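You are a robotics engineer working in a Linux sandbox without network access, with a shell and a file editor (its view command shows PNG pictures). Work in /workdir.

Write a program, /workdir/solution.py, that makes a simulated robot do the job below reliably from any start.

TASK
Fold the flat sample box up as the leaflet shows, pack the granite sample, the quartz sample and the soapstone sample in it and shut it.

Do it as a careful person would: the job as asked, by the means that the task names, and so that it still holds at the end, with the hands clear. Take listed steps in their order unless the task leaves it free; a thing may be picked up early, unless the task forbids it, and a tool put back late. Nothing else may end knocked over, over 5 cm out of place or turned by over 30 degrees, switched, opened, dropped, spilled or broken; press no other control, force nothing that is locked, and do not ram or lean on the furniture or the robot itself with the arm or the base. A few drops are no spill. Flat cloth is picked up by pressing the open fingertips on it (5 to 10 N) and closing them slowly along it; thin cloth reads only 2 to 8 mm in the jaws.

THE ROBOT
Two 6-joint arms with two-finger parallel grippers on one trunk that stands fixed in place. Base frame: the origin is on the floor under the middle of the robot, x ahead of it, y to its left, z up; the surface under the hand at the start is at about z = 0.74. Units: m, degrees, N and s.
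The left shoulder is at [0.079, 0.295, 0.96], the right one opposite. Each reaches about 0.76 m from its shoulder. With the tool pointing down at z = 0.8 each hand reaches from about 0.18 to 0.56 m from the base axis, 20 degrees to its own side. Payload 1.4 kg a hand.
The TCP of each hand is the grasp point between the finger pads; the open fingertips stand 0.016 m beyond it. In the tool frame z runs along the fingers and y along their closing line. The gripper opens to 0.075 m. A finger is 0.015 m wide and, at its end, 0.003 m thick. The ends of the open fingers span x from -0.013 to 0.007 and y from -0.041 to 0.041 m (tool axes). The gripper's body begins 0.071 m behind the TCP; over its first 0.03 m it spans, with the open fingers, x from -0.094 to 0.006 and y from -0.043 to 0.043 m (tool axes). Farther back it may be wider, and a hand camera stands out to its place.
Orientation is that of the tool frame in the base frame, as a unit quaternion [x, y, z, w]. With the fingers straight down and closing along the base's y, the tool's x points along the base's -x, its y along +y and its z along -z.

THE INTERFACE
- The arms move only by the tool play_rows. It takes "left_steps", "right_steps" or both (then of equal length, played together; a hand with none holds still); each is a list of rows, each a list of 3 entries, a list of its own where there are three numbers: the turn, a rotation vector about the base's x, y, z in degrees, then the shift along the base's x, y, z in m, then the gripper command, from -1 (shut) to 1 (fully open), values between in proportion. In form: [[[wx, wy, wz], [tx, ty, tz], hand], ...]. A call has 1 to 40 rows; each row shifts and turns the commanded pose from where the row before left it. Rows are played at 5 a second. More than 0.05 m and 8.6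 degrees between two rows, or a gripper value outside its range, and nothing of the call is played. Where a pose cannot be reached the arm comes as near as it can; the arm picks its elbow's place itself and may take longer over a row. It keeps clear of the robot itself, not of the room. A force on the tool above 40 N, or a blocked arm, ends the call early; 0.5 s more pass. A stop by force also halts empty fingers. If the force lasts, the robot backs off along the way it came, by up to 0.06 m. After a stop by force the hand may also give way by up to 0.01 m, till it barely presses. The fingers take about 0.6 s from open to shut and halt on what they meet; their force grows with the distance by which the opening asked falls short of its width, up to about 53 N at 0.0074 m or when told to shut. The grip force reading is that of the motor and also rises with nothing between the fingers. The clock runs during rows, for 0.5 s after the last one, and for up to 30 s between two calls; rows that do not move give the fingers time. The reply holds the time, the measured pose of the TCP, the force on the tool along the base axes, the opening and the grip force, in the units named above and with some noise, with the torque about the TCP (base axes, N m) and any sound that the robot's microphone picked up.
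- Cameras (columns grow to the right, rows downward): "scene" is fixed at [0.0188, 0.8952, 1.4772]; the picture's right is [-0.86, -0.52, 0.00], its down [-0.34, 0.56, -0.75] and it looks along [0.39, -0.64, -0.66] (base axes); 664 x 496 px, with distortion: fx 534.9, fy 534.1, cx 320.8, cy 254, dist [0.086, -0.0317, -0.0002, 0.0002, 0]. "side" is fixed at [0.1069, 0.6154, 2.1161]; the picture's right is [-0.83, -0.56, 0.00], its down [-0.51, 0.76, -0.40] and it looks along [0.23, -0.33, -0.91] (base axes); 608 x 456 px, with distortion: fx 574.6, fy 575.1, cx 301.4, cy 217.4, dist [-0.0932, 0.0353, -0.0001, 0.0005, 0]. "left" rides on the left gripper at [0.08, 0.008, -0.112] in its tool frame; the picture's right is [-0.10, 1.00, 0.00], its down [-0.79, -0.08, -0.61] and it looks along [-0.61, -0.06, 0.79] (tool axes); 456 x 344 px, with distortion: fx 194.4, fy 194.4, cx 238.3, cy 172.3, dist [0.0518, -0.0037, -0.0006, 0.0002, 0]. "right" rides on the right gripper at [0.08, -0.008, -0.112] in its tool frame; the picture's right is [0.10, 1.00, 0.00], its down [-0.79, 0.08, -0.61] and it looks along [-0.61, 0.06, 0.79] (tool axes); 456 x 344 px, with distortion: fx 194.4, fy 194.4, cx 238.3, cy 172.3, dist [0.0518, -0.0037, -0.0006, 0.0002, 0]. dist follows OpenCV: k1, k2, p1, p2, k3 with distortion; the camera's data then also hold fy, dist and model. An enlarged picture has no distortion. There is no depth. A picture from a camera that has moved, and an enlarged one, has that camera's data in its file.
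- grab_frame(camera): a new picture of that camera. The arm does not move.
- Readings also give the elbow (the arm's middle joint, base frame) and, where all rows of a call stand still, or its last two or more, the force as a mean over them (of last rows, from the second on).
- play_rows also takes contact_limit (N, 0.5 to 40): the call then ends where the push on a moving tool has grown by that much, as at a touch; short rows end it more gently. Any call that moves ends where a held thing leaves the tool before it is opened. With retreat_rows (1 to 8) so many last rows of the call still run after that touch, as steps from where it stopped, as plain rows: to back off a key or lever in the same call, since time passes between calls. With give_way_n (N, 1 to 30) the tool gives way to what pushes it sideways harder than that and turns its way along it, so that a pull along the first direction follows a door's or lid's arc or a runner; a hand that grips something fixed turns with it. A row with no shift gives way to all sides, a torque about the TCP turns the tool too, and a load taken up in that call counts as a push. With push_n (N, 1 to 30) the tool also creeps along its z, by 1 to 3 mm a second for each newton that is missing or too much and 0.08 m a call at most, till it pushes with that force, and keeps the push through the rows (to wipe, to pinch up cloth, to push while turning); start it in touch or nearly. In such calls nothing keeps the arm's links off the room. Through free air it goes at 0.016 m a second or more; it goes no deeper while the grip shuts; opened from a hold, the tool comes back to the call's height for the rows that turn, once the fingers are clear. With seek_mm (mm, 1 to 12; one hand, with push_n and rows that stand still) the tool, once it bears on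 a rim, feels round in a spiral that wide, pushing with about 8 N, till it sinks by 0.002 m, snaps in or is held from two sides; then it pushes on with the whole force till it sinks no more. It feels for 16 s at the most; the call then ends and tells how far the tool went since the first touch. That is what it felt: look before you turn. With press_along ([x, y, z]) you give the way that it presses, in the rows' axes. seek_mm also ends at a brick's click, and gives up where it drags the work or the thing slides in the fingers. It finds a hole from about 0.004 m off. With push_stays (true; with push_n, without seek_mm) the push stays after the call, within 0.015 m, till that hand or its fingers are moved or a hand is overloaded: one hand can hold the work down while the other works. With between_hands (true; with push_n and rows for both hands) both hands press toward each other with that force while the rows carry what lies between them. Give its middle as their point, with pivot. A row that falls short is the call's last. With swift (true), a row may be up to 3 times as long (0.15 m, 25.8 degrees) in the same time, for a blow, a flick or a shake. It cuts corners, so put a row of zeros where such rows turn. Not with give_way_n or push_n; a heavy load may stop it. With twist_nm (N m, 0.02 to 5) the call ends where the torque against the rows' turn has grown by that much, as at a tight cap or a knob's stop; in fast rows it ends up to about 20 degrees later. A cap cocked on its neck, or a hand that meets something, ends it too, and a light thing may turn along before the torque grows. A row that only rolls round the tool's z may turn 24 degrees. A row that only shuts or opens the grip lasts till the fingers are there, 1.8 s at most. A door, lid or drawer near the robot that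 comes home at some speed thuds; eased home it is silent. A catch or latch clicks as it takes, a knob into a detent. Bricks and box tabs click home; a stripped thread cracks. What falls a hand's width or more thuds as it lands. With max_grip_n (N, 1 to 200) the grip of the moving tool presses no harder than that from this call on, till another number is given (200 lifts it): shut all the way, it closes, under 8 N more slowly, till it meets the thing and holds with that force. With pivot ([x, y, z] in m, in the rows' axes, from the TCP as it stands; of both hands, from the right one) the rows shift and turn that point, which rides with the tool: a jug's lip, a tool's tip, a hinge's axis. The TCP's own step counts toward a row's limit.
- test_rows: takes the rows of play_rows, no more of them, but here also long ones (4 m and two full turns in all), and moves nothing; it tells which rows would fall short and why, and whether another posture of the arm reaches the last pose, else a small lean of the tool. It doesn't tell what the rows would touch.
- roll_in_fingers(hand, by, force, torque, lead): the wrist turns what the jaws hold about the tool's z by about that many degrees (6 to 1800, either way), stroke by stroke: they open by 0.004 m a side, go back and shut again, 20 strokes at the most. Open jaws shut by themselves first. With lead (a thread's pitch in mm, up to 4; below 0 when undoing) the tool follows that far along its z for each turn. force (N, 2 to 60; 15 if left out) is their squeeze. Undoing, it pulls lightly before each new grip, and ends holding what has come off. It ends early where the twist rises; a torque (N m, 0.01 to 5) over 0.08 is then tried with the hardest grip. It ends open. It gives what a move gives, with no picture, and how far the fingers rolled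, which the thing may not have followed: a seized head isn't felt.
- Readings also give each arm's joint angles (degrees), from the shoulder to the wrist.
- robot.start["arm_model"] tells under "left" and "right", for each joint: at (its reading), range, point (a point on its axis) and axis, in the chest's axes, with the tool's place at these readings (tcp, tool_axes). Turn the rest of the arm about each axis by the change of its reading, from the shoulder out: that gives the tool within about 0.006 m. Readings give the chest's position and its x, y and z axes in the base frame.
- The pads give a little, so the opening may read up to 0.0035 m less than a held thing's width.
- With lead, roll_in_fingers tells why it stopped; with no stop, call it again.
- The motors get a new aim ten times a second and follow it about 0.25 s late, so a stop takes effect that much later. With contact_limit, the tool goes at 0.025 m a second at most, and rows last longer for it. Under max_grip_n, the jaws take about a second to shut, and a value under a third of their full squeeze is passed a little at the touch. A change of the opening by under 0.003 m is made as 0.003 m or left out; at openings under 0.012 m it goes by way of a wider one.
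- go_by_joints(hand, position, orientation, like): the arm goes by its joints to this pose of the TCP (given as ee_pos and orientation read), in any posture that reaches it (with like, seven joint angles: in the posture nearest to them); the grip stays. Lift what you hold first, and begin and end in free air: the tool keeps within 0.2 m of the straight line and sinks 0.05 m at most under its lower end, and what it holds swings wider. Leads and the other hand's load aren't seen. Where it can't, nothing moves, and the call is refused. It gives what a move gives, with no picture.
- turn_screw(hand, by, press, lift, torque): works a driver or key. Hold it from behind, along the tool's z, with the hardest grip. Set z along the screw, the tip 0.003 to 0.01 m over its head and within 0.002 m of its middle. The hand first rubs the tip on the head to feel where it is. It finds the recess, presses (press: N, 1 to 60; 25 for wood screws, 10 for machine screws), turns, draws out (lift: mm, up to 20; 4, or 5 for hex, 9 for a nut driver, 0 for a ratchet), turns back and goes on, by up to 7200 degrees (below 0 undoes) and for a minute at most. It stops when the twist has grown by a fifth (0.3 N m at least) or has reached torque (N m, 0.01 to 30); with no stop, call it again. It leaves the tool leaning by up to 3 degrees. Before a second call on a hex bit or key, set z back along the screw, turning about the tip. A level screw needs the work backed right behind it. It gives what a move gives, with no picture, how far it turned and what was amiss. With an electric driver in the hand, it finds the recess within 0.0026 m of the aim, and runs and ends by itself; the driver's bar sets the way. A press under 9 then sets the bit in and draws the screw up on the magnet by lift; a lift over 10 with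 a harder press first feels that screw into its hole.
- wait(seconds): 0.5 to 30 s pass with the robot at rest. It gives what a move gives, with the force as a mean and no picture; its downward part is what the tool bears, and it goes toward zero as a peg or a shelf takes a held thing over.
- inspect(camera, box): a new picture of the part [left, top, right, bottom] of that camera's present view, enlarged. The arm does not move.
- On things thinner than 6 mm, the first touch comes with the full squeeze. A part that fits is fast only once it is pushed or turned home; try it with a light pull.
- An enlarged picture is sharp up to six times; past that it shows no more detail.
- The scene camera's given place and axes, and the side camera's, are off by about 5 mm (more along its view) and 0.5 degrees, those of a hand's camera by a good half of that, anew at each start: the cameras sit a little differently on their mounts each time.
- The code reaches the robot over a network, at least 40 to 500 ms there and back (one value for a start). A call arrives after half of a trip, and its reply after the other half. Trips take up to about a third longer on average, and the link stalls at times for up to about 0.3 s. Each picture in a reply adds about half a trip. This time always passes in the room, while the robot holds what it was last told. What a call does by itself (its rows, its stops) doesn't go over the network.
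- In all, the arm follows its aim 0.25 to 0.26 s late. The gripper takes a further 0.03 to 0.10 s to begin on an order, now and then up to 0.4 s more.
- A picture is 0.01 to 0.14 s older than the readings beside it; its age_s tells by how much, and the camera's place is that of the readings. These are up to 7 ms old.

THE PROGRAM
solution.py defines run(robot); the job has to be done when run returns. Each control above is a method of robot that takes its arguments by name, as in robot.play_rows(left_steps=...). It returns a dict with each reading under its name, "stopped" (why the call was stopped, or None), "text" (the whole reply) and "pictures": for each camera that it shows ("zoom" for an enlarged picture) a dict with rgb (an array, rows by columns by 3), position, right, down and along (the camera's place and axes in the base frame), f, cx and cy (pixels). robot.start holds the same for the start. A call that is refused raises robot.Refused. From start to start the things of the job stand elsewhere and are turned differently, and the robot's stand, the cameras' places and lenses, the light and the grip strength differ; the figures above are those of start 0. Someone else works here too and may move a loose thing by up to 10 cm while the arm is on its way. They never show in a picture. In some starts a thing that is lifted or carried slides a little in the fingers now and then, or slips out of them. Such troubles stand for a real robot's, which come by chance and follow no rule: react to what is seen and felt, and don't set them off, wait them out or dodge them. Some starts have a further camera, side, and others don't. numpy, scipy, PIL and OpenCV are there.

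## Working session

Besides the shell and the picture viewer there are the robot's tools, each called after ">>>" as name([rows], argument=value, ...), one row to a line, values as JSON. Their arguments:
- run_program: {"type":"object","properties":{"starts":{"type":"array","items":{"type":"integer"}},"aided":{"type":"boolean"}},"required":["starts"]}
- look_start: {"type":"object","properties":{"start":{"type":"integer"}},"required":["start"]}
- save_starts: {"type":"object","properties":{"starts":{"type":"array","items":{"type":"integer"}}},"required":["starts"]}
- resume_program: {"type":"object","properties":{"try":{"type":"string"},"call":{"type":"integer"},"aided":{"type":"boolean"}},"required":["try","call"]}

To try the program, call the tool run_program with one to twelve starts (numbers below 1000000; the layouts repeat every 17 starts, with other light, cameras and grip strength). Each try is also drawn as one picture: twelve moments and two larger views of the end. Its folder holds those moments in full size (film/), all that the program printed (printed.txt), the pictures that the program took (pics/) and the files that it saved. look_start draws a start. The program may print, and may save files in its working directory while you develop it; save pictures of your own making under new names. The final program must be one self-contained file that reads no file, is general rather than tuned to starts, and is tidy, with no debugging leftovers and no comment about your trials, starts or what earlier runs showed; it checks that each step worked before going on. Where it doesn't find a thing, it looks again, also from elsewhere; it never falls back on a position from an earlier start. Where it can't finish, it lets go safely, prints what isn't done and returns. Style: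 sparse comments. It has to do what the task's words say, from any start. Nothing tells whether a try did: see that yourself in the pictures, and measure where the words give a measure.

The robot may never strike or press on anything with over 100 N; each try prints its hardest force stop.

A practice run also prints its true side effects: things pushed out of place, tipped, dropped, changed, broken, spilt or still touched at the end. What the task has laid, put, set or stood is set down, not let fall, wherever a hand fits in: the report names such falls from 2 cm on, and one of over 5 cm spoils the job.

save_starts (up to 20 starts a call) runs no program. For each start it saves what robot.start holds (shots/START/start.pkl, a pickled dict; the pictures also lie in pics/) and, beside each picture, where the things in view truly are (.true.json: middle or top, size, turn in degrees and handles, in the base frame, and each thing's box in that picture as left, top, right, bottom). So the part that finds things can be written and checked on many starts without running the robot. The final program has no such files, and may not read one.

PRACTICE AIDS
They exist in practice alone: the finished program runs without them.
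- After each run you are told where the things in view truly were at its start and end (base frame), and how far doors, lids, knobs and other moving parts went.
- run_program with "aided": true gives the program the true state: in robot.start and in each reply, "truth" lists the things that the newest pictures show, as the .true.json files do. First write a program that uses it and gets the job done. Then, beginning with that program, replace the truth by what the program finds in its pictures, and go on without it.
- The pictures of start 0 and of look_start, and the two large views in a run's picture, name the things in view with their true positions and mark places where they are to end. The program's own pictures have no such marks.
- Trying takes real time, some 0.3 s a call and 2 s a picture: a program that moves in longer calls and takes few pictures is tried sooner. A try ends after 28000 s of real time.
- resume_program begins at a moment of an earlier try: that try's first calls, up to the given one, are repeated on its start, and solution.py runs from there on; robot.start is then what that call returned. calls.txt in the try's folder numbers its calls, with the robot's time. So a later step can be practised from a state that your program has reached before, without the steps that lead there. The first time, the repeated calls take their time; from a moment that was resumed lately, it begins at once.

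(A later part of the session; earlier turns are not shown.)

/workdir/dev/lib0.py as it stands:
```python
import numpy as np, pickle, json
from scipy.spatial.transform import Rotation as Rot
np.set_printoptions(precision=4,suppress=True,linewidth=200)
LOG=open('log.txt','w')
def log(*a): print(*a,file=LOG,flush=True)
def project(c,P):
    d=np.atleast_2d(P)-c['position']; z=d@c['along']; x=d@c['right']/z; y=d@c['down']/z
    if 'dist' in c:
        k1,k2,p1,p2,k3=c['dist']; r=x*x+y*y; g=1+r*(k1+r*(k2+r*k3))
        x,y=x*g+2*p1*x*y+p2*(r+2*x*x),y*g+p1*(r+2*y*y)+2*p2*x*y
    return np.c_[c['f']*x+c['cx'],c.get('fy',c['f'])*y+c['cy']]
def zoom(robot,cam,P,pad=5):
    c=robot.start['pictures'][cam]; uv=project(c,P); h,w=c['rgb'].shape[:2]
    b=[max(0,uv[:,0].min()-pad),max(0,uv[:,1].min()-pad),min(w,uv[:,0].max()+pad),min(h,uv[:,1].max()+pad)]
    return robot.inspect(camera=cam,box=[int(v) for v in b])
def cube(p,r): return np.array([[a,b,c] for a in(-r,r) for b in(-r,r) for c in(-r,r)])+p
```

View /tmp/ortho.png

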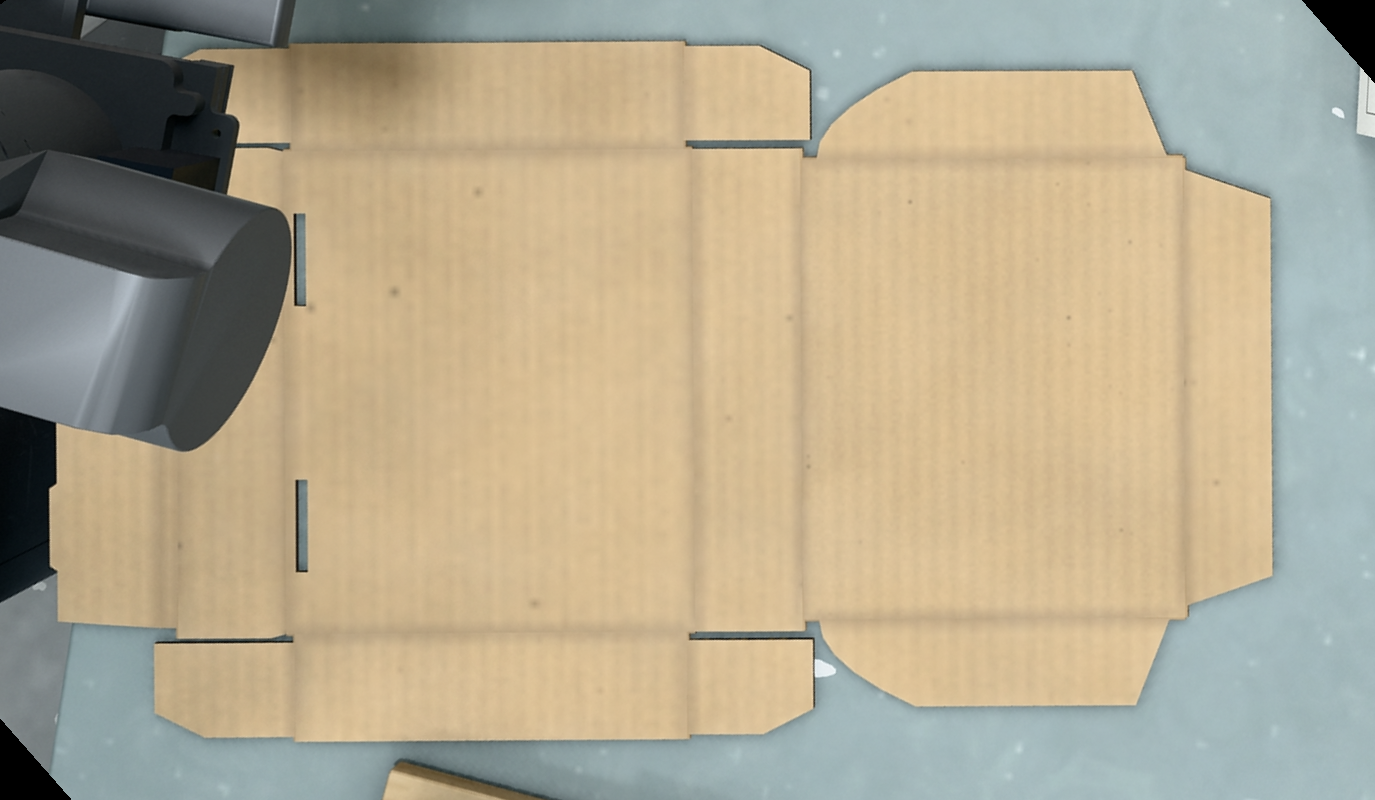

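```bash
cd /workdir; cat > dev/lib1.py <<'E'
def unit(v): v=np.asarray(v,float); return v/np.linalg.norm(v)
def rv(v): return Rot.from_rotvec(v).as_matrix()
def rot(axis,deg): return rv(unit(axis)*np.radians(deg))
def rlog(R): return Rot.from_matrix(R).as_rotvec()
X,Y,Z=np.eye(3)
def frame(z,y=None,x=None):
    z=unit(z)
    if y is None: y=np.cross(z,x)
    y=unit(y-z*(np.dot(y,z))); return np.c_[np.cross(y,z),y,z]
DOWN=frame(-Z,Y)
class Kin:
    def __init__(s,start,hand):
        m=start['arm_model'][hand]; keep=[i for i in range(7) if np.linalg.norm(m['axis'][i])>.5]; s.keep=keep
        C=np.array(start['chest axes']).T; c=np.array(start['chest position'])
        s.at=np.radians(m['at'])[keep]; s.lim=np.radians(m['range'])[keep]
        s.pt=np.array(m['point'])[keep]@C.T+c; s.ax=np.array([unit(a) for a in np.array(m['axis'])[keep]])@C.T
        s.p0=C@m['tcp']+c; s.R0=Rot.from_matrix(C@np.array(m['tool_axes']).T).as_matrix()
    def chain(s,q):
        R=np.eye(3); t=np.zeros(3); P=[];A=[]
        for p,a,d in zip(s.pt,s.ax,q-s.at):
            P.append(R@p+t); A.append(R@a)
            K=np.array([[0,-a[2],a[1]],[a[2],0,-a[0]],[-a[1],a[0],0]]); Q=np.eye(3)+np.sin(d)*K+(1-np.cos(d))*K@K
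            t=R@(p-Q@p)+t; R=R@Q
        return R@s.p0+t,R@s.R0,np.array(P),np.array(A)
    def jac(s,q):
        p,R,P,A=s.chain(q); return np.r_[np.cross(A,p-P).T,A.T]
    def ik(s,p,R,q=None):
        q=(s.at if q is None else q).copy()
        for _ in range(60):
            p1,R1,P,A=s.chain(q); e=np.r_[p-p1,.2*rlog(R@R1.T)]
            if np.linalg.norm(e)<2e-5: break
            J=np.r_[np.cross(A,p1-P).T,.2*A.T]
            d=J.T@np.linalg.solve(J@J.T+2e-5*np.eye(6),e); q=q+d*min(1,.4/max(abs(d).max(),1e-9))
        return q,(np.degrees(np.minimum(q-s.lim[:,0],s.lim[:,1]-q).min()) if np.linalg.norm(e)<1e-3 else -99)
class Bot:
    def __init__(s,robot):
        s.robot=robot; s.r=dict(robot.start); s.T={}; s.note(robot.start); s.n=0
        s.cmd={h:s.pose(h) for h in('left','right')}; s.grip={h:1. for h in s.cmd}
    def note(s,r):
        s.r.update({k:v for k,v in r.items()})
        for t in r.get('truth',[]): s.T[t['name'].replace('flat sample box ','')]=t
        return r
    def call(s,name,**k):
        s.n+=1; return s.note(getattr(s.robot,name)(**k))
    def pose(s,h): return np.array(s.r[h+'_ee_pos']),Rot.from_quat(s.r[h+'_orientation']).as_matrix()
    def force(s,h): return np.array(s.r[h+'_contact_force'])
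    def q(s,h): return np.radians(np.array(s.r[h+'_joint angles'])[[0,1,3,4,5,6]])
    def path(s,paths,step=.02,turn=6,**k):
        """paths: hand -> list of (p,R,grip), same length"""
        rows={h:[] for h in paths}; cur={h:s.cmd[h]+(s.grip[h],) for h in paths}
        for i in range(len(next(iter(paths.values())))):
            n=1; D={}
            for h in paths:
                p,R,g=paths[h][i]; p0,R0,g0=cur[h]
                p=p0 if p is None else np.array(p,float); R=R0 if R is None else R; g=g0 if g is None else g
                D[h]=(np.degrees(rlog(R@R0.T)),p-p0,g0,g); cur[h]=(p,R,g)
                n=max(n,int(np.ceil(np.linalg.norm(p-p0)/step-1e-6)),int(np.ceil(np.linalg.norm(D[h][0])/turn-1e-6)))
            for h,(w,d,g0,g) in D.items():
                rows[h]+=[[(w/n).tolist(),(d/n).tolist(),float(g0+(g-g0)*(j+1)/n)] for j in range(n)]
        N=len(next(iter(rows.values())))
        for a in range(0,N,40):
            r=s.call('play_rows',**{h+'_steps':rows[h][a:a+40] for h in rows},**k)
            bad=r['stopped'] or any('reach' in key for key in r)
            if bad:
                log('STOP',r['stopped'],[(key,r[key]) for key in r if 'reach' in key])
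                for h in paths: s.cmd[h]=s.pose(h); s.grip[h]=rows[h][a:a+40][-1][2]
                return r
        for h in paths: s.cmd[h]=cur[h][:2]; s.grip[h]=cur[h][2]
        return r
    def go(s,h,p=None,R=None,g=None,**k): return s.path({h:[(p,R,g)]},**k)
    def by(s,h,d,**k): return s.go(h,s.cmd[h][0]+d,**k)
    def show(s,h,tag=''):
        p,R=s.pose(h); log(tag,s.n,h,'p',p,'err',np.round((p-s.cmd[h][0])*1000,1),np.round(np.degrees(rlog(R@s.cmd[h][1].T)),1),'F',s.force(h),'open',s.r[h+'_opening'],s.r[h+'_gripper_force'])
    def zoom(s,cam,P,pad=5):
        s.n+=1; return s.note(zoom(s.robot,cam,P,pad))['pictures']['zoom']
    def grab(s,cam): return s.call('grab_frame',camera=cam)['pictures'][cam]
    def angles(s): return {n:t['now'] for n,t in s.T.items() if 'now' in t and abs(t['now'])>.5}
E
cat dev/lib0.py dev/lib1.py > solution.py; cat >> solution.py <<'E'
def run(robot):
    B=Bot(robot); K=Kin(robot.start,'left'); out=[]
    c=robot.start['pictures']['scene']
    p=np.array([.40,.25,.90]); d=unit(p-c['position'])
    B.go('right',[.33,-.25,.95])
    for name,g,R in (('y',1,frame(np.cross(d,np.cross(d,Z)),d*-1)),('y',-1,frame(np.cross(d,np.cross(d,Z)),d*-1)),
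                     ('x',-1,frame(np.cross(d,np.cross(d,Z)),x=-d)),('x',1,frame(np.cross(d,np.cross(d,Z)),x=-d))):
        q,m=K.ik(p,R); log(name,np.degrees(q),m)
        B.go('left',p,R,g); B.go('left'); B.show('left'); log('fk err',K.chain(B.q('left'))[0]-B.pose('left')[0])
        pp,RR=B.pose('left')
        out.append((B.zoom('scene',cube(pp-RR[:,2]*.1,.12)),pp,RR))
        out.append((B.zoom('scene',cube(pp-RR[:,2]*.03,.045)),pp,RR))
        out.append((B.grab('left'),pp,RR))
    pickle.dump(out,open('geo.pkl','wb'))
E
```

```text
(no output)
```

>>> run_program(starts=[12])

```text
start 12: the program ran to its end; ended at 21 s after 21 calls; force stops 0; side effects: none; picture: runs/004_start12/film.png
truly, at the start (base frame, m): flat sample box middle [0.352, 0.138, 0.741], turned -81.0 degrees; granite sample middle [0.375, -0.08, 0.764], turned -4.0 degrees; flat sample box inside top [0.354, 0.138, 0.743], turned -81.0 degrees; quartz sample middle [0.453, -0.089, 0.764], turned -9.0 degrees; soapstone sample middle [0.53, -0.097, 0.764], turned -5.0 degrees; stone sample board middle [0.453, -0.089, 0.747], turned -6.0 degrees; flat sample box right front ear middle [0.268, 0.004, 0.741], turned to 0.0 degrees (shut 90.0, open 0.0); flat sample box right side middle [0.371, 0.021, 0.741], turned to 0.0 degrees (shut 90.0, open 0.0); flat sample box front wall middle [0.25, 0.121, 0.741], turned to -0.0 degrees (shut 90.0, open 0.0); flat sample box wall top middle [0.226, 0.117, 0.741], turned to -0.0 degrees (shut 90.0, open 0.0); flat sample box inner wall middle [0.202, 0.113, 0.741], turned to -0.0 degrees (shut 90.0, open 0.0); flat sample box left side middle [0.333, 0.254, 0.741], turned to 0.0 degrees (shut 90.0, open 0.0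); flat sample box right back ear middle [0.473, 0.038, 0.741], turned to 0.0 degrees (shut 90.0, open 0.0); flat sample box left front ear middle [0.229, 0.237, 0.741], turned to 0.0 degrees (shut 90.0, open 0.0); flat sample box back wall middle [0.454, 0.154, 0.741], turned to -0.0 degrees (shut 90.0, open 0.0); flat sample box left back ear middle [0.435, 0.27, 0.741], turned to 0.0 degrees (shut 90.0, open 0.0)
truly, at the end (base frame, m): flat sample box middle [0.352, 0.138, 0.741], turned -81.0 degrees; granite sample middle [0.375, -0.08, 0.764], turned -4.0 degrees; flat sample box inside top [0.354, 0.138, 0.743], turned -81.0 degrees; quartz sample middle [0.453, -0.089, 0.764], turned -9.0 degrees; soapstone sample middle [0.53, -0.097, 0.764], turned -5.0 degrees; flat sample box left back ear middle [0.435, 0.27, 0.741], turned to 0.0 degrees (shut 90.0, open 0.0); flat sample box left side middle [0.333, 0.254, 0.741], turned to 0.0 degrees (shut 90.0, open 0.0); flat sample box back wall middle [0.454, 0.154, 0.741], turned to -0.0 degrees (shut 90.0, open 0.0); flat sample box left lid wing middle [0.536, 0.277, 0.741], turned to 0.0 degrees (shut 90.0, open 0.0); flat sample box lid middle [0.551, 0.17, 0.741], turned to 0.0 degrees (shut 90.0, open 0.0); flat sample box left front ear middle [0.229, 0.237, 0.741], turned to 0.0 degrees (shut 90.0, open 0.0); flat sample box front wall middle [0.25, 0.121, 0.741], turned to -0.0 degrees (shut 90.0, open 0.0); flat sample box wall top middle [0.226, 0.117, 0.741], turned to -0.0 degrees (shut 90.0, open 0.0); flat sample box right back ear middle [0.473, 0.038, 0.741], turned to 0.0 degrees (shut 90.0, open 0.0); flat sample box right side middle [0.371, 0.021, 0.741], turned to 0.0 degrees (shut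 90.0, open 0.0); stone sample board middle [0.453, -0.089, 0.747], turned -6.0 degrees
truly, parts that move: flat sample box right front ear turns from 90 (shut) to 0 (open) degrees: 0 at the start, 0 to 0 on the way, 0 at the end; flat sample box right side turns from 90 (shut) to 0 (open) degrees: 0 at the start, 0 to 0 on the way, 0 at the end; flat sample box front wall turns from 90 (shut) to 0 (open) degrees: -0 at the start, -0 to -0 on the way, -0 at the end; flat sample box wall top turns from 90 (shut) to 0 (open) degrees: -0 at the start, -0 to -0 on the way, -0 at the end; flat sample box inner wall turns from 90 (shut) to 0 (open) degrees: -0 at the start, -0 to -0 on the way, -0 at the end; flat sample box left side turns from 90 (shut) to 0 (open) degrees: 0 at the start, 0 to 0 on the way, 0 at the end; flat sample box right back ear turns from 90 (shut) to 0 (open) degrees: 0 at the start, 0 to 0 on the way, 0 at the end; flat sample box left front ear turns from 90 (shut) to 0 (open) degrees: 0 at the start, 0 to 0 on the way, 0 at the end
```

```bash
cd /workdir; cat runs/004_start12/log.txt; cat > /tmp/g.py <<'E'
import os; os.chdir('/tmp')
exec(open('/workdir/dev/lib0.py').read())
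import cv2
out=pickle.load(open('/workdir/runs/004_start12/geo.pkl','rb'))
ims=[]
for i,(c,p,R) in enumerate(out):
    if i%3==2: continue
    s=0.0005 if i%3==0 else 0.0002
    zc=-.1 if i%3==0 else -.03
    A,Bz=np.meshgrid((np.arange(500)-250)*s,(np.arange(600)-300)*s+zc)
    ax=R[:,0] if i<6 else R[:,1]
    P=p+A.reshape(-1,1)*ax+Bz.reshape(-1,1)*R[:,2]
    uv=project(c,P).astype(np.float32).reshape(600,500,2)
    im=cv2.remap(c['rgb'],uv[...,0],uv[...,1],cv2.INTER_LINEAR)
    im=(255*(im/255.)**.55).astype(np.uint8)
    st=.02 if i%3==0 else .01
    for k in range(-15,16):
        for l in range(-15,16):
            cv2.circle(im,(int(250+k*st/s),int(300+(l*st-zc)/s)),1 if (k or l) else 3,(255,0,0),-1)
    ims.append(im)
cv2.imwrite('/tmp/a.png',np.vstack([np.hstack(ims[0::2]),np.hstack(ims[1::2])])[...,::-1])
cv2.imwrite('/tmp/b.png',np.hstack([cv2.resize((255*(out[i][0]['rgb']/255.)**.7).astype(np.uint8),None,fx=2,fy=2) for i in (2,5)])[...,::-1])
E
python3 /tmp/g.py
```

```text
y [ 17.1735  46.4001  66.207   90.1573 118.1568  41.6417] -2.1573260137986248
STOP None [('left hand out of reach, approached as far as the arm can', 'row 10 (row 10: joint 4 at its end (1 is at the shoulder); short by 0.018 m and 4.0 degrees)')]
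 3 left p [0.3903 0.2354 0.9104] err [ 0.2  0.1 -0.6] [ 0.1  0.  -0. ] F [-4.9  1.8 -1. ] open 0.075 0.0
fk err [ 0.0001 -0.0003  0.0002]
y [ 17.1735  46.4001  66.207   90.1573 118.1568  41.6417] -2.1573260137986248
STOP None [('left hand out of reach, approached as far as the arm can', 'row 1 (row 1: joint 4 at its end (1 is at the shoulder); short by 0.005 m and 1.0 degrees)')]
 8 left p [0.3918 0.2392 0.9072] err [-0.4  0.2 -0.8] [0.1 0.3 0.2] F [-3.3  1.6 -0.8] open 0.0 42.4
fk err [0.0001 0.0004 0.0002]
x [ 24.6388  46.0663  73.1555  86.9509 115.063  -40.7585] 1.049128242855602
STOP None [('left hand out of reach, approached as far as the arm can', 'row 5 (row 5: joint 4 at its end (1 is at the shoulder); short by 0.002 m and 3.0 degrees)')]
 13 left p [0.3925 0.2478 0.9054] err [0. 0. 0.] [0. 0. 0.] F [-1.9  0.8 -0.1] open 0.0 42.5
fk err [ 0.0003 -0.0001  0.0001]
x [ 24.6388  46.0663  73.1555  86.9509 115.063  -40.7585] 1.049128242855602
 18 left p [0.4006 0.2507 0.8969] err [ 0.6  0.7 -3.1] [ 0.5  0.4 -0.3] F [ 3.9 -1.6 -0.4] open 0.075 0.1
fk err [ 0.0007 -0.0004  0.0002]
```

View /tmp/a.png

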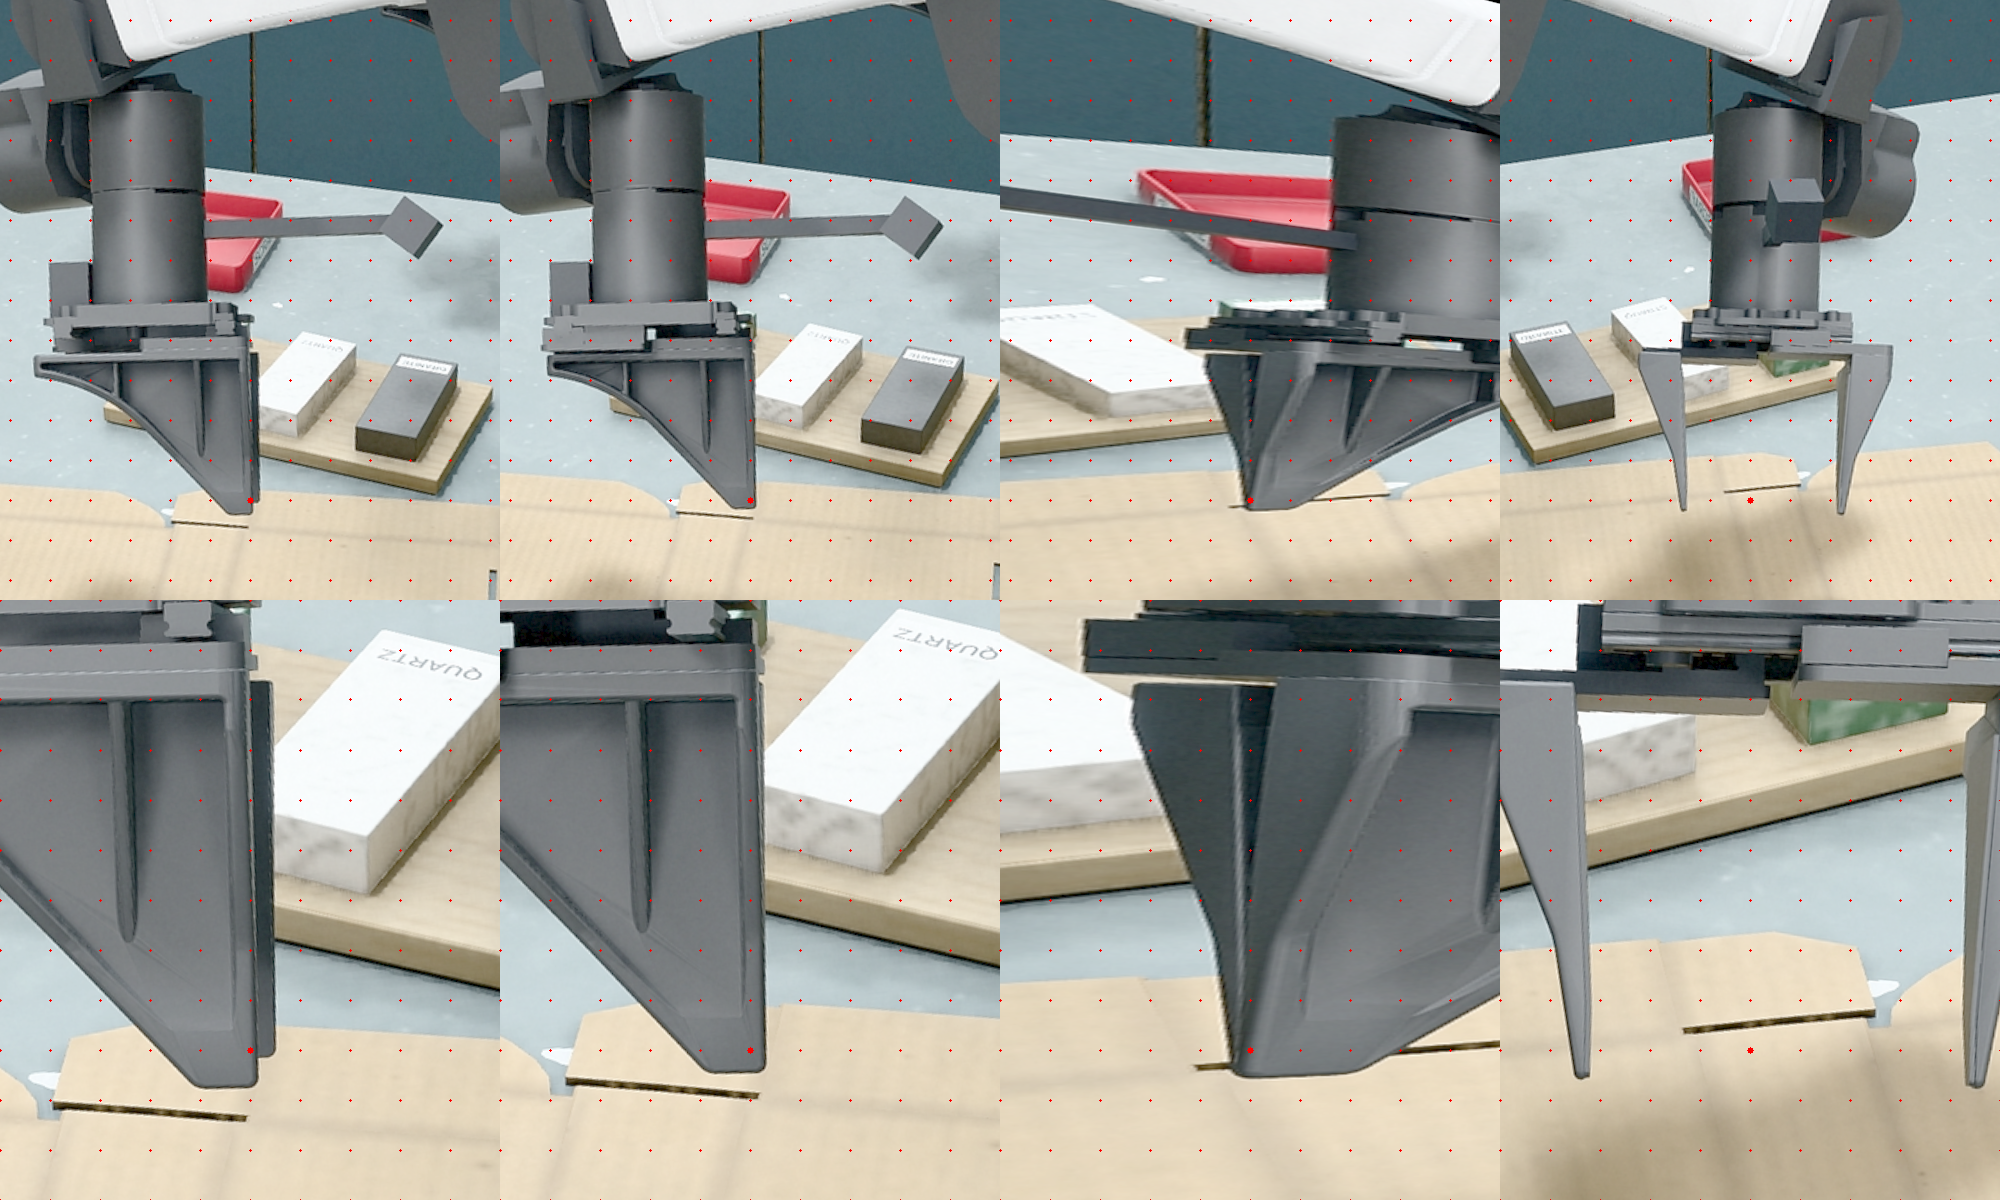

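View /tmp/b.png

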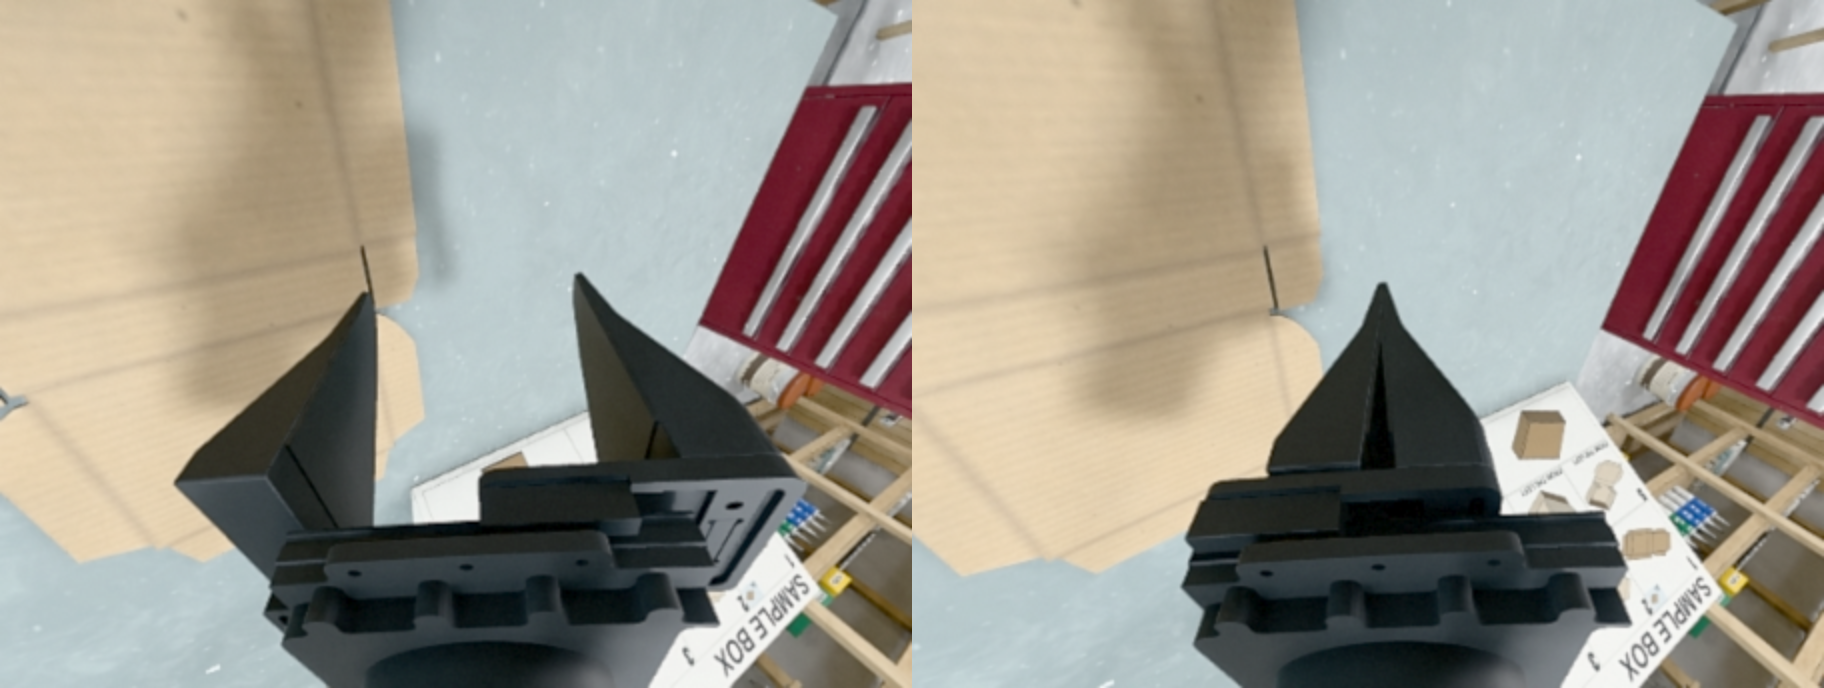

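```bash
cd /workdir; cat > dev/lib2.py <<'E'
def boxframe(B):
    b=B.T['flat sample box']; return np.array(b['centre'])*[1,1,0]+[0,0,.74],rot(Z,b['yaw'])
def snap(B,P,r=.06,cams=('scene',)):
    for c in cams: B.zoom(c,cube(np.array(P),r))
E
cat dev/lib0.py dev/lib1.py dev/lib2.py > solution.py; cat >> solution.py <<'E'
def run(robot):
    B=Bot(robot); K=Kin(robot.start,'left')
    o,Rb=boxframe(B); W=lambda u,v,z: o+Rb@[u,v,z]; U,V,_=Rb.T
    RL=frame(-Z*np.cos(.6)+U*np.sin(.6),U); RR=frame(-Z*np.cos(.4)-U*np.sin(.4),U)
    B.path({'left':[(W(-.165,0,.12),RL,-1)],'right':[(W(0.03,0,.12),RR,-1)]})
    B.path({'left':[(W(-.165,0,.035),RL,-1)],'right':[(W(0.03,0,.035),RR,-1)]})
    for h in('right','left'):
        B.show(h,'above')
        for i in range(10):
            B.by(h,[0,0,-.004]); B.show(h)
    snap(B,W(-.15,0,0),.025)
    for i in range(8):
        B.by('left',U*.004); B.show('left')
    snap(B,W(-.15,0,0),.025); log(B.angles(),B.T['flat sample box'])
    for i in range(8):
        B.by('left',U*.001+Z*.004); B.show('left')
        if i%2: snap(B,W(-.14,0,0.01),.03); log(B.angles())
E
cat > dev/sheet.py <<'E'
import sys,glob
from PIL import Image,ImageDraw
run=sorted(glob.glob('/workdir/runs/*'))[-1] if sys.argv[1]=='last' else glob.glob('/workdir/runs/'+sys.argv[1]+'*')[0]
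pat=sys.argv[2] if len(sys.argv)>2 else 'pics/*zoom*.png'
fs=sorted(glob.glob(run+'/'+pat))
if len(sys.argv)>3: fs=eval('fs['+sys.argv[3]+']')
w=int(sys.argv[4]) if len(sys.argv)>4 else 500; h=w*3//4
n=min(len(fs),max(1,(1600 if w<600 else 1400)//w))
M=Image.new('RGB',(w*n,h*((len(fs)+n-1)//n)))
for i,f in enumerate(fs):
    im=Image.open(f).convert('RGB'); im.thumbnail((w,h)); ImageDraw.Draw(im).text((3,3),f.split('/')[-1],fill=(255,0,0)); M.paste(im,((i%n)*w,(i//n)*h))
M.save('/tmp/a.png'); print(run,len(fs))
E
```

```text
(no output)
```

>>> run_program(starts=[12], aided=true)

```text
start 12: the program ran to its end; ended at 44 s after 44 calls; force stops 0; side effects: none; picture: runs/005_start12/film.png
truly, at the start (base frame, m): flat sample box middle [0.352, 0.138, 0.741], turned -81.0 degrees; granite sample middle [0.375, -0.08, 0.764], turned -4.0 degrees; flat sample box inside top [0.354, 0.138, 0.743], turned -81.0 degrees; quartz sample middle [0.453, -0.089, 0.764], turned -9.0 degrees; soapstone sample middle [0.53, -0.097, 0.764], turned -5.0 degrees; stone sample board middle [0.453, -0.089, 0.747], turned -6.0 degrees; flat sample box right front ear middle [0.268, 0.004, 0.741], turned to 0.0 degrees (shut 90.0, open 0.0); flat sample box right side middle [0.371, 0.021, 0.741], turned to 0.0 degrees (shut 90.0, open 0.0); flat sample box front wall middle [0.25, 0.121, 0.741], turned to -0.0 degrees (shut 90.0, open 0.0); flat sample box wall top middle [0.226, 0.117, 0.741], turned to -0.0 degrees (shut 90.0, open 0.0); flat sample box inner wall middle [0.202, 0.113, 0.741], turned to -0.0 degrees (shut 90.0, open 0.0); flat sample box left side middle [0.333, 0.254, 0.741], turned to 0.0 degrees (shut 90.0, open 0.0);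 flat sample box right back ear middle [0.473, 0.038, 0.741], turned to 0.0 degrees (shut 90.0, open 0.0); flat sample box left front ear middle [0.229, 0.237, 0.741], turned to 0.0 degrees (shut 90.0, open 0.0); flat sample box back wall middle [0.454, 0.154, 0.741], turned to -0.0 degrees (shut 90.0, open 0.0); flat sample box left back ear middle [0.435, 0.27, 0.741], turned to 0.0 degrees (shut 90.0, open 0.0)
truly, at the end (base frame, m): flat sample box middle [0.352, 0.138, 0.741], turned -81.0 degrees; granite sample middle [0.375, -0.08, 0.764], turned -4.0 degrees; flat sample box inside top [0.354, 0.138, 0.743], turned -81.0 degrees; quartz sample middle [0.453, -0.089, 0.764], turned -9.0 degrees; soapstone sample middle [0.53, -0.097, 0.764], turned -5.0 degrees; flat sample box right side middle [0.371, 0.021, 0.741], turned to 0.0 degrees (shut 90.0, open 0.0); flat sample box right front ear middle [0.268, 0.004, 0.741], turned to 0.0 degrees (shut 90.0, open 0.0); flat sample box left side middle [0.333, 0.254, 0.741], turned to 0.0 degrees (shut 90.0, open 0.0); stone sample board middle [0.453, -0.089, 0.747], turned -6.0 degrees; flat sample box right back ear middle [0.473, 0.038, 0.741], turned to 0.0 degrees (shut 90.0, open 0.0); flat sample box front wall middle [0.25, 0.121, 0.741], turned to -0.0 degrees (shut 90.0, open 0.0); flat sample box left front ear middle [0.229, 0.237, 0.741], turned to 0.0 degrees (shut 90.0, open 0.0); flat sample box wall top middle [0.226, 0.117, 0.741], turned to -0.0 degrees (shut 90.0, open 0.0); flat sample box back wall middle [0.454, 0.154, 0.741], turned to -0.0 degrees (shut 90.0, open 0.0); flat sample box left back ear middle [0.435, 0.27, 0.741], turned to 0.0 degrees (shut 90.0, open 0.0); flat sample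 box inner wall middle [0.202, 0.113, 0.741], turned to -0.0 degrees (shut 90.0, open 0.0)
truly, parts that move: flat sample box right front ear turns from 90 (shut) to 0 (open) degrees: 0 at the start, 0 to 0 on the way, 0 at the end; flat sample box right side turns from 90 (shut) to 0 (open) degrees: 0 at the start, 0 to 0 on the way, 0 at the end; flat sample box front wall turns from 90 (shut) to 0 (open) degrees: -0 at the start, -0 to -0 on the way, -0 at the end; flat sample box wall top turns from 90 (shut) to 0 (open) degrees: -0 at the start, -0 to -0 on the way, -0 at the end; flat sample box inner wall turns from 90 (shut) to 0 (open) degrees: -0 at the start, -0 to -0 on the way, -0 at the end; flat sample box left side turns from 90 (shut) to 0 (open) degrees: 0 at the start, 0 to 0 on the way, 0 at the end; flat sample box right back ear turns from 90 (shut) to 0 (open) degrees: 0 at the start, 0 to 0 on the way, 0 at the end; flat sample box left front ear turns from 90 (shut) to 0 (open) degrees: 0 at the start, 0 to 0 on the way, 0 at the end
```

```bash
cd /workdir; python3 dev/sheet.py last; cat $(ls -d runs/* | tail -1)/log.txt
```

```text
/workdir/runs/005_start12 6
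STOP None [('right hand out of reach, approached as far as the arm can', 'row 15 (row 15: joint 6 at its end (1 is at the shoulder); short by 0.008 m and 6.0 degrees)')]
STOP None [('right hand out of reach, approached as far as the arm can', 'row 1 (row 1: joint 6 at its end (1 is at the shoulder); short by 0.012 m and 6.0 degrees)')]
above 2 right p [0.3418 0.0043 0.912 ] err [0. 0. 0.] [0. 0. 0.] F [-2.5 -2.3  0.8] open 0.0 42.3
 3 right p [0.343  0.0047 0.9097] err [1.2 0.4 1.7] [ 0.2 -0.1 -0. ] F [-0.6  0.4  1.3] open 0.0 42.0
 4 right p [0.3427 0.0045 0.9055] err [0.9 0.2 1.5] [ 0.2 -0.1 -0. ] F [1.4 1.2 1.2] open 0.0 42.4
 5 right p [0.3425 0.0043 0.9015] err [0.7 0.  1.5] [ 0.1 -0.1 -0.2] F [0.4 0.1 1.6] open 0.0 42.8
 6 right p [0.3426 0.0045 0.8972] err [0.8 0.2 1.2] [ 0.1 -0.1 -0.2] F [-0.3 -0.6  1.6] open 0.0 42.5
 7 right p [0.3427 0.0047 0.8929] err [0.9 0.4 0.9] [ 0.1 -0.1 -0.2] F [-0.3 -0.3  1.8] open 0.0 41.9
 8 right p [0.3426 0.0053 0.8893] err [0.8 1.  1.3] [ 0.2 -0.1 -0. ] F [ 0.3 -0.4  1.5] open 0.0 42.0
 9 right p [0.3431 0.0048 0.8852] err [1.3 0.5 1.2] [ 0.1 -0.1 -0.2] F [-1.   0.7  1.9] open 0.0 42.1
 10 right p [0.3424 0.0048 0.8813] err [0.6 0.5 1.3] [ 0.1 -0.1 -0.2] F [1.  0.5 1.4] open 0.0 41.8
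 11 right p [0.3431 0.0049 0.8774] err [1.3 0.6 1.4] [-0.  -0.  -0.1] F [ 0.3 -0.1  1.3] open 0.0 42.4
 12 right p [0.3425 0.005  0.8744] err [0.7 0.7 2.4] [ 0.1 -0.1 -0. ] F [0.4 0.3 1.6] open 0.0 42.7
above 12 left p [0.3186 0.222  0.9169] err [-0.3  0.5 -0.4] [-0.   0.   0.1] F [ 1.1 -1.5  0.5] open 0.0 43.1
 13 left p [0.3195 0.2219 0.9151] err [0.6 0.4 1.8] [-0.1 -0.4  0.1] F [ 1.  -1.7  1.2] open 0.0 42.6
 14 left p [0.3189 0.2219 0.9114] err [0.  0.4 2.1] [-0.2 -0.5  0. ] F [ 0.8 -1.3  0.8] open 0.0 42.7
 15 left p [0.3194 0.222  0.9086] err [0.5 0.5 3.3] [-0.3 -0.7  0.1] F [-0.4 -0.9  2.4] open 0.0 43.1
 16 left p [0.319  0.2219 0.9047] err [0.1 0.4 3.4] [-0.3 -0.7  0.1] F [ 0.5 -0.5  1.7] open 0.0 42.2
 17 left p [0.3192 0.2221 0.9006] err [0.3 0.6 3.3] [-0.3 -0.7  0.1] F [ 0.  -1.1  1.6] open 0.0 42.5
 18 left p [0.3188 0.2221 0.8967] err [-0.1  0.6  3.4] [-0.2 -0.8 -0.1] F [0.3 0.1 1.3] open 0.0 42.7
 19 left p [0.319  0.2219 0.8927] err [0.1 0.4 3.4] [-0.2 -0.7 -0. ] F [ 0.6 -0.7  1.3] open 0.0 42.0
 20 left p [0.3186 0.2219 0.8887] err [-0.3  0.4  3.4] [-0.2 -0.7 -0. ] F [-0.5 -0.7  1.8] open 0.0 42.6
 21 left p [0.3189 0.2218 0.8854] err [0.  0.3 4.1] [-0.3 -0.8 -0.1] F [-0.5 -0.6  2.4] open 0.0 42.3
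 22 left p [0.3193 0.2215 0.8809] err [0.4 0.  3.6] [-0.3 -0.8 -0.1] F [ 0.2 -0.8  1.7] open 0.0 42.5
 24 left p [0.3182 0.2185 0.8795] err [-1.3  1.   2.2] [-0.4 -0.6 -0.1] F [-0.8  2.1  0.3] open 0.0 42.4
 25 left p [0.3173 0.2152 0.8776] err [-2.9  1.6  0.3] [-0.5 -0.1 -0.3] F [-1.9  1.6  0.1] open 0.0 42.4
 26 left p [0.3162 0.2113 0.876 ] err [-4.6  1.7 -1.3] [-0.4  0.1 -0.3] F [-2.5  1.4  0. ] open 0.0 42.0
 27 left p [0.316  0.2077 0.8749] err [-5.4  2.  -2.4] [-0.3  0.2 -0.3] F [-2.3  2.6 -1. ] open 0.0 42.6
 28 left p [0.3169 0.2042 0.876 ] err [-5.1  2.5 -1.3] [-0.3  0.2 -0.3] F [-1.6  1.3  0.3] open 0.0 42.2
 29 left p [0.3175 0.1997 0.8755] err [-5.2  1.9 -1.8] [-0.3  0.1 -0.3] F [-2.3  1.6  0.6] open 0.0 42.6
 30 left p [0.318  0.1964 0.8754] err [-5.3  2.6 -1.9] [-0.3  0.1 -0.3] F [-1.8  2.3  0.8] open 0.0 42.3
 31 left p [0.3192 0.192  0.8753] err [-4.7  2.1 -2. ] [-0.3  0.2 -0.3] F [-1.9  2.5 -0.4] open 0.0 42.4
{} {'name': 'flat sample box', 'centre': [0.352, 0.138, 0.741], 'size': [0.193, 0.163, 0.003], 'yaw': -81.0, 'tilt': 0, 'foot_top_z': [0.74, 0.743]}
 33 left p [0.322  0.1895 0.8789] err [-2.1  0.6 -2.4] [-0.5 -0.3 -0.4] F [-1.8  1.4 -1.5] open 0.0 42.2
 34 left p [0.3227 0.1885 0.8816] err [-1.5  0.6 -3.7] [-0.6 -0.2 -0.5] F [-0.1  1.6 -1.1] open 0.0 42.2
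{}
 36 left p [0.3218 0.1882 0.8842] err [-2.6  1.3 -5.1] [-0.3  0.1 -0.4] F [ 0.6  0.5 -2. ] open 0.0 42.7
 37 left p [0.3227 0.1869 0.8885] err [-1.8  1.  -4.8] [-0.4 -0.  -0.4] F [ 0.7  0.7 -1.7] open 0.0 42.5
{}
 39 left p [0.3231 0.1867 0.8931] err [-1.6  1.7 -4.2] [-0.4 -0.  -0.4] F [ 0.4  1.  -2.5] open 0.0 41.7
 40 left p [0.3232 0.1844 0.8977] err [-1.6  0.4 -3.6] [-0.4 -0.  -0.2] F [ 0.4  1.5 -2.5] open 0.0 42.6
{}
 42 left p [0.3239 0.1833 0.9009] err [-1.1  0.3 -4.4] [-0.4 -0.  -0.4] F [-0.4  1.3 -2.5] open 0.0 42.6
 43 left p [0.3233 0.1825 0.9042] err [-1.9  0.5 -5.1] [-0.3  0.1 -0.4] F [ 0.   1.3 -2.9] open 0.0 41.9
{}
```

View /tmp/a.png

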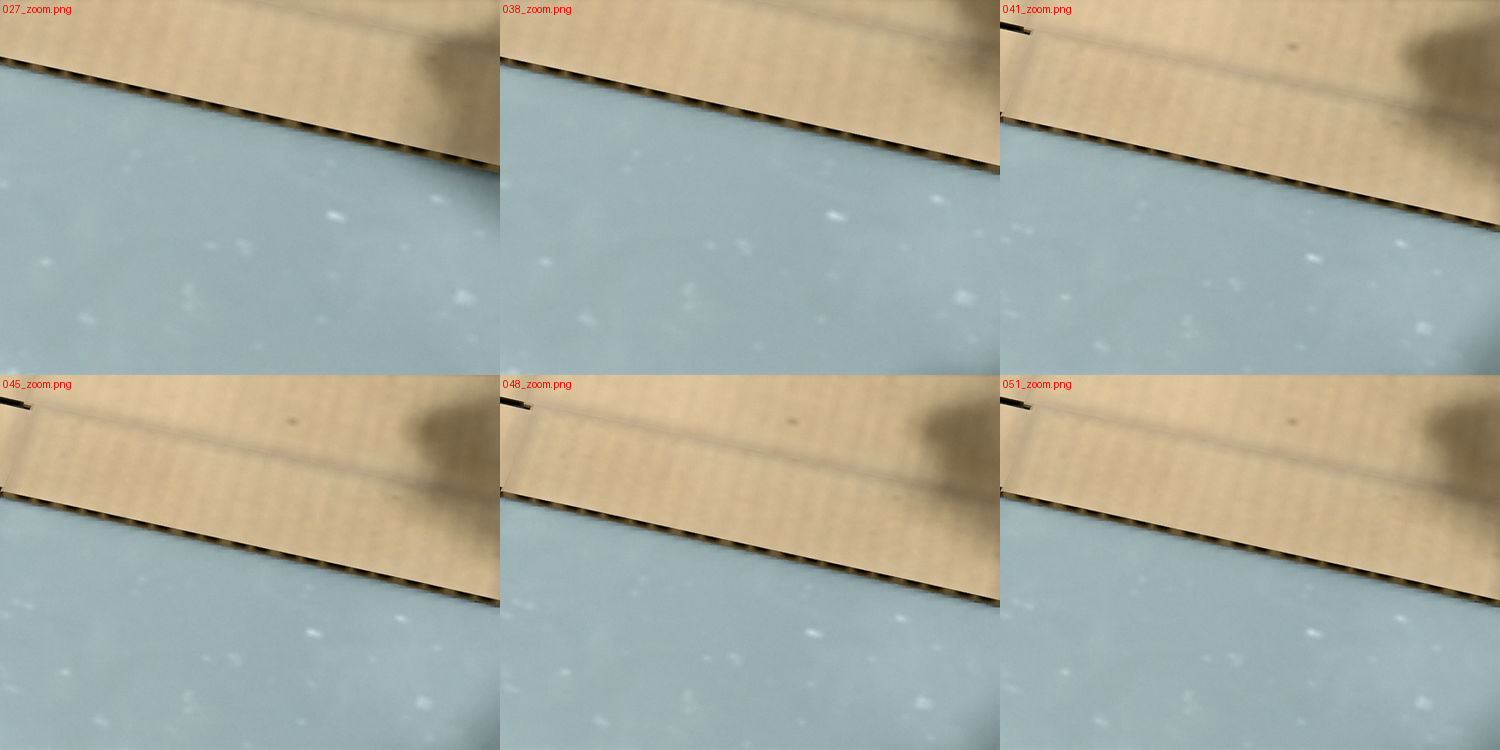

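```bash
cd /workdir; sed -i 's/np.sin(.6),U)/np.sin(.6),-U)/; s/np.sin(.4),U)/np.sin(.4),-U)/' solution.py; python3 - <<'E'
s=open('/workdir/solution.py').read()
s=s.replace("B.by(h,[0,0,-.004]); B.show(h)","B.by(h,[0,0,-.005]); B.show(h) if i>3 else 0")
s=s.replace("""log(tag,s.n,h,'p',p,'err',np.round((p-s.cmd[h][0])*1000,1),np.round(np.degrees(rlog(R@s.cmd[h][1].T)),1),'F',s.force(h),'open',s.r[h+'_opening'],s.r[h+'_gripper_force'])""",
"""log(tag,s.n,h[0],'p',fmt(p*1000),'e',fmt((p-s.cmd[h][0])*1000),'F',fmt(s.force(h)))""").replace("def unit(v)","def fmt(v,n=1): return '['+' '.join('%.*f'%(n,x) for x in np.ravel(v))+']'\ndef unit(v)")
open('/workdir/solution.py','w').write(s)
s=open('/workdir/dev/lib1.py').read()
s=s.replace("""log(tag,s.n,h,'p',p,'err',np.round((p-s.cmd[h][0])*1000,1),np.round(np.degrees(rlog(R@s.cmd[h][1].T)),1),'F',s.force(h),'open',s.r[h+'_opening'],s.r[h+'_gripper_force'])""",
"""log(tag,s.n,h[0],'p',fmt(p*1000),'e',fmt((p-s.cmd[h][0])*1000),'F',fmt(s.force(h)))""").replace("def unit(v)","def fmt(v,n=1): return '['+' '.join('%.*f'%(n,x) for x in np.ravel(v))+']'\ndef unit(v)")
open('/workdir/dev/lib1.py','w').write(s)
E
```

```text
(no output)
```

>>> run_program(starts=[12], aided=true)

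```text
start 12: the program ran to its end; ended at 44 s after 44 calls; force stops 1, the hardest at 40 N; side effects: sample box is still touched; picture: runs/006_start12/film.png
truly, at the start (base frame, m): flat sample box middle [0.352, 0.138, 0.741], turned -81.0 degrees; granite sample middle [0.375, -0.08, 0.764], turned -4.0 degrees; flat sample box inside top [0.354, 0.138, 0.743], turned -81.0 degrees; quartz sample middle [0.453, -0.089, 0.764], turned -9.0 degrees; soapstone sample middle [0.53, -0.097, 0.764], turned -5.0 degrees; stone sample board middle [0.453, -0.089, 0.747], turned -6.0 degrees; flat sample box right front ear middle [0.268, 0.004, 0.741], turned to 0.0 degrees (shut 90.0, open 0.0); flat sample box right side middle [0.371, 0.021, 0.741], turned to 0.0 degrees (shut 90.0, open 0.0); flat sample box front wall middle [0.25, 0.121, 0.741], turned to -0.0 degrees (shut 90.0, open 0.0); flat sample box wall top middle [0.226, 0.117, 0.741], turned to -0.0 degrees (shut 90.0, open 0.0); flat sample box inner wall middle [0.202, 0.113, 0.741], turned to -0.0 degrees (shut 90.0, open 0.0); flat sample box left side middle [0.333, 0.254, 0.741], turned to 0.0 degrees (shut 90.0, open 0.0); flat sample box right back ear middle [0.473, 0.038, 0.741], turned to 0.0 degrees (shut 90.0, open 0.0); flat sample box left front ear middle [0.229, 0.237, 0.741], turned to 0.0 degrees (shut 90.0, open 0.0); flat sample box back wall middle [0.454, 0.154, 0.741], turned to -0.0 degrees (shut 90.0, open 0.0); flat sample box left back ear middle [0.435, 0.27, 0.741], turned to 0.0 degrees (shut 90.0, open 0.0)
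truly, at the end (base frame, m): flat sample box middle [0.353, 0.142, 0.741], turned -81.0 degrees; granite sample middle [0.375, -0.08, 0.764], turned -4.0 degrees; flat sample box inside top [0.354, 0.142, 0.743], turned -81.0 degrees; quartz sample middle [0.453, -0.089, 0.764], turned -9.0 degrees; soapstone sample middle [0.53, -0.097, 0.764], turned -5.0 degrees; flat sample box left side middle [0.334, 0.258, 0.742], turned to 0.0 degrees (shut 90.0, open 0.0); flat sample box right side middle [0.372, 0.025, 0.742], turned to 0.0 degrees (shut 90.0, open 0.0); flat sample box left back ear middle [0.435, 0.274, 0.742], turned to 0.0 degrees (shut 90.0, open 0.0); flat sample box back wall middle [0.455, 0.158, 0.741], turned to -0.0 degrees (shut 90.0, open 0.0); flat sample box left front ear middle [0.23, 0.241, 0.742], turned to 0.0 degrees (shut 90.0, open 0.0); flat sample box front wall middle [0.251, 0.125, 0.742], turned to 0.0 degrees (shut 90.0, open 0.0); flat sample box right back ear middle [0.473, 0.042, 0.742], turned to 0.0 degrees (shut 90.0, open 0.0); flat sample box right front ear middle [0.268, 0.008, 0.742], turned to 0.0 degrees (shut 90.0, open 0.0); flat sample box wall top middle [0.226, 0.121, 0.742], turned to -0.0 degrees (shut 90.0, open 0.0); flat sample box inner wall middle [0.202, 0.117, 0.742], turned to -0.0 degrees (shut 90.0, open 0.0); flat sample box lid middle [0.551, 0.174, 0.741], turned to 0.0 degrees (shut 90.0, open 0.0)
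truly, parts that move: flat sample box right front ear turns from 90 (shut) to 0 (open) degrees: 0 at the start, 0 to 0 on the way, 0 at the end; flat sample box right side turns from 90 (shut) to 0 (open) degrees: 0 at the start, 0 to 0 on the way, 0 at the end; flat sample box front wall turns from 90 (shut) to 0 (open) degrees: -0 at the start, -0 to -0 on the way, 0 at the end; flat sample box wall top turns from 90 (shut) to 0 (open) degrees: -0 at the start, -0 to -0 on the way, -0 at the end; flat sample box inner wall turns from 90 (shut) to 0 (open) degrees: -0 at the start, -0 to -0 on the way, -0 at the end; flat sample box left side turns from 90 (shut) to 0 (open) degrees: 0 at the start, 0 to 0 on the way, 0 at the end; flat sample box right back ear turns from 90 (shut) to 0 (open) degrees: 0 at the start, 0 to 0 on the way, 0 at the end; flat sample box left front ear turns from 90 (shut) to 0 (open) degrees: 0 at the start, 0 to 0 on the way, 0 at the end
```

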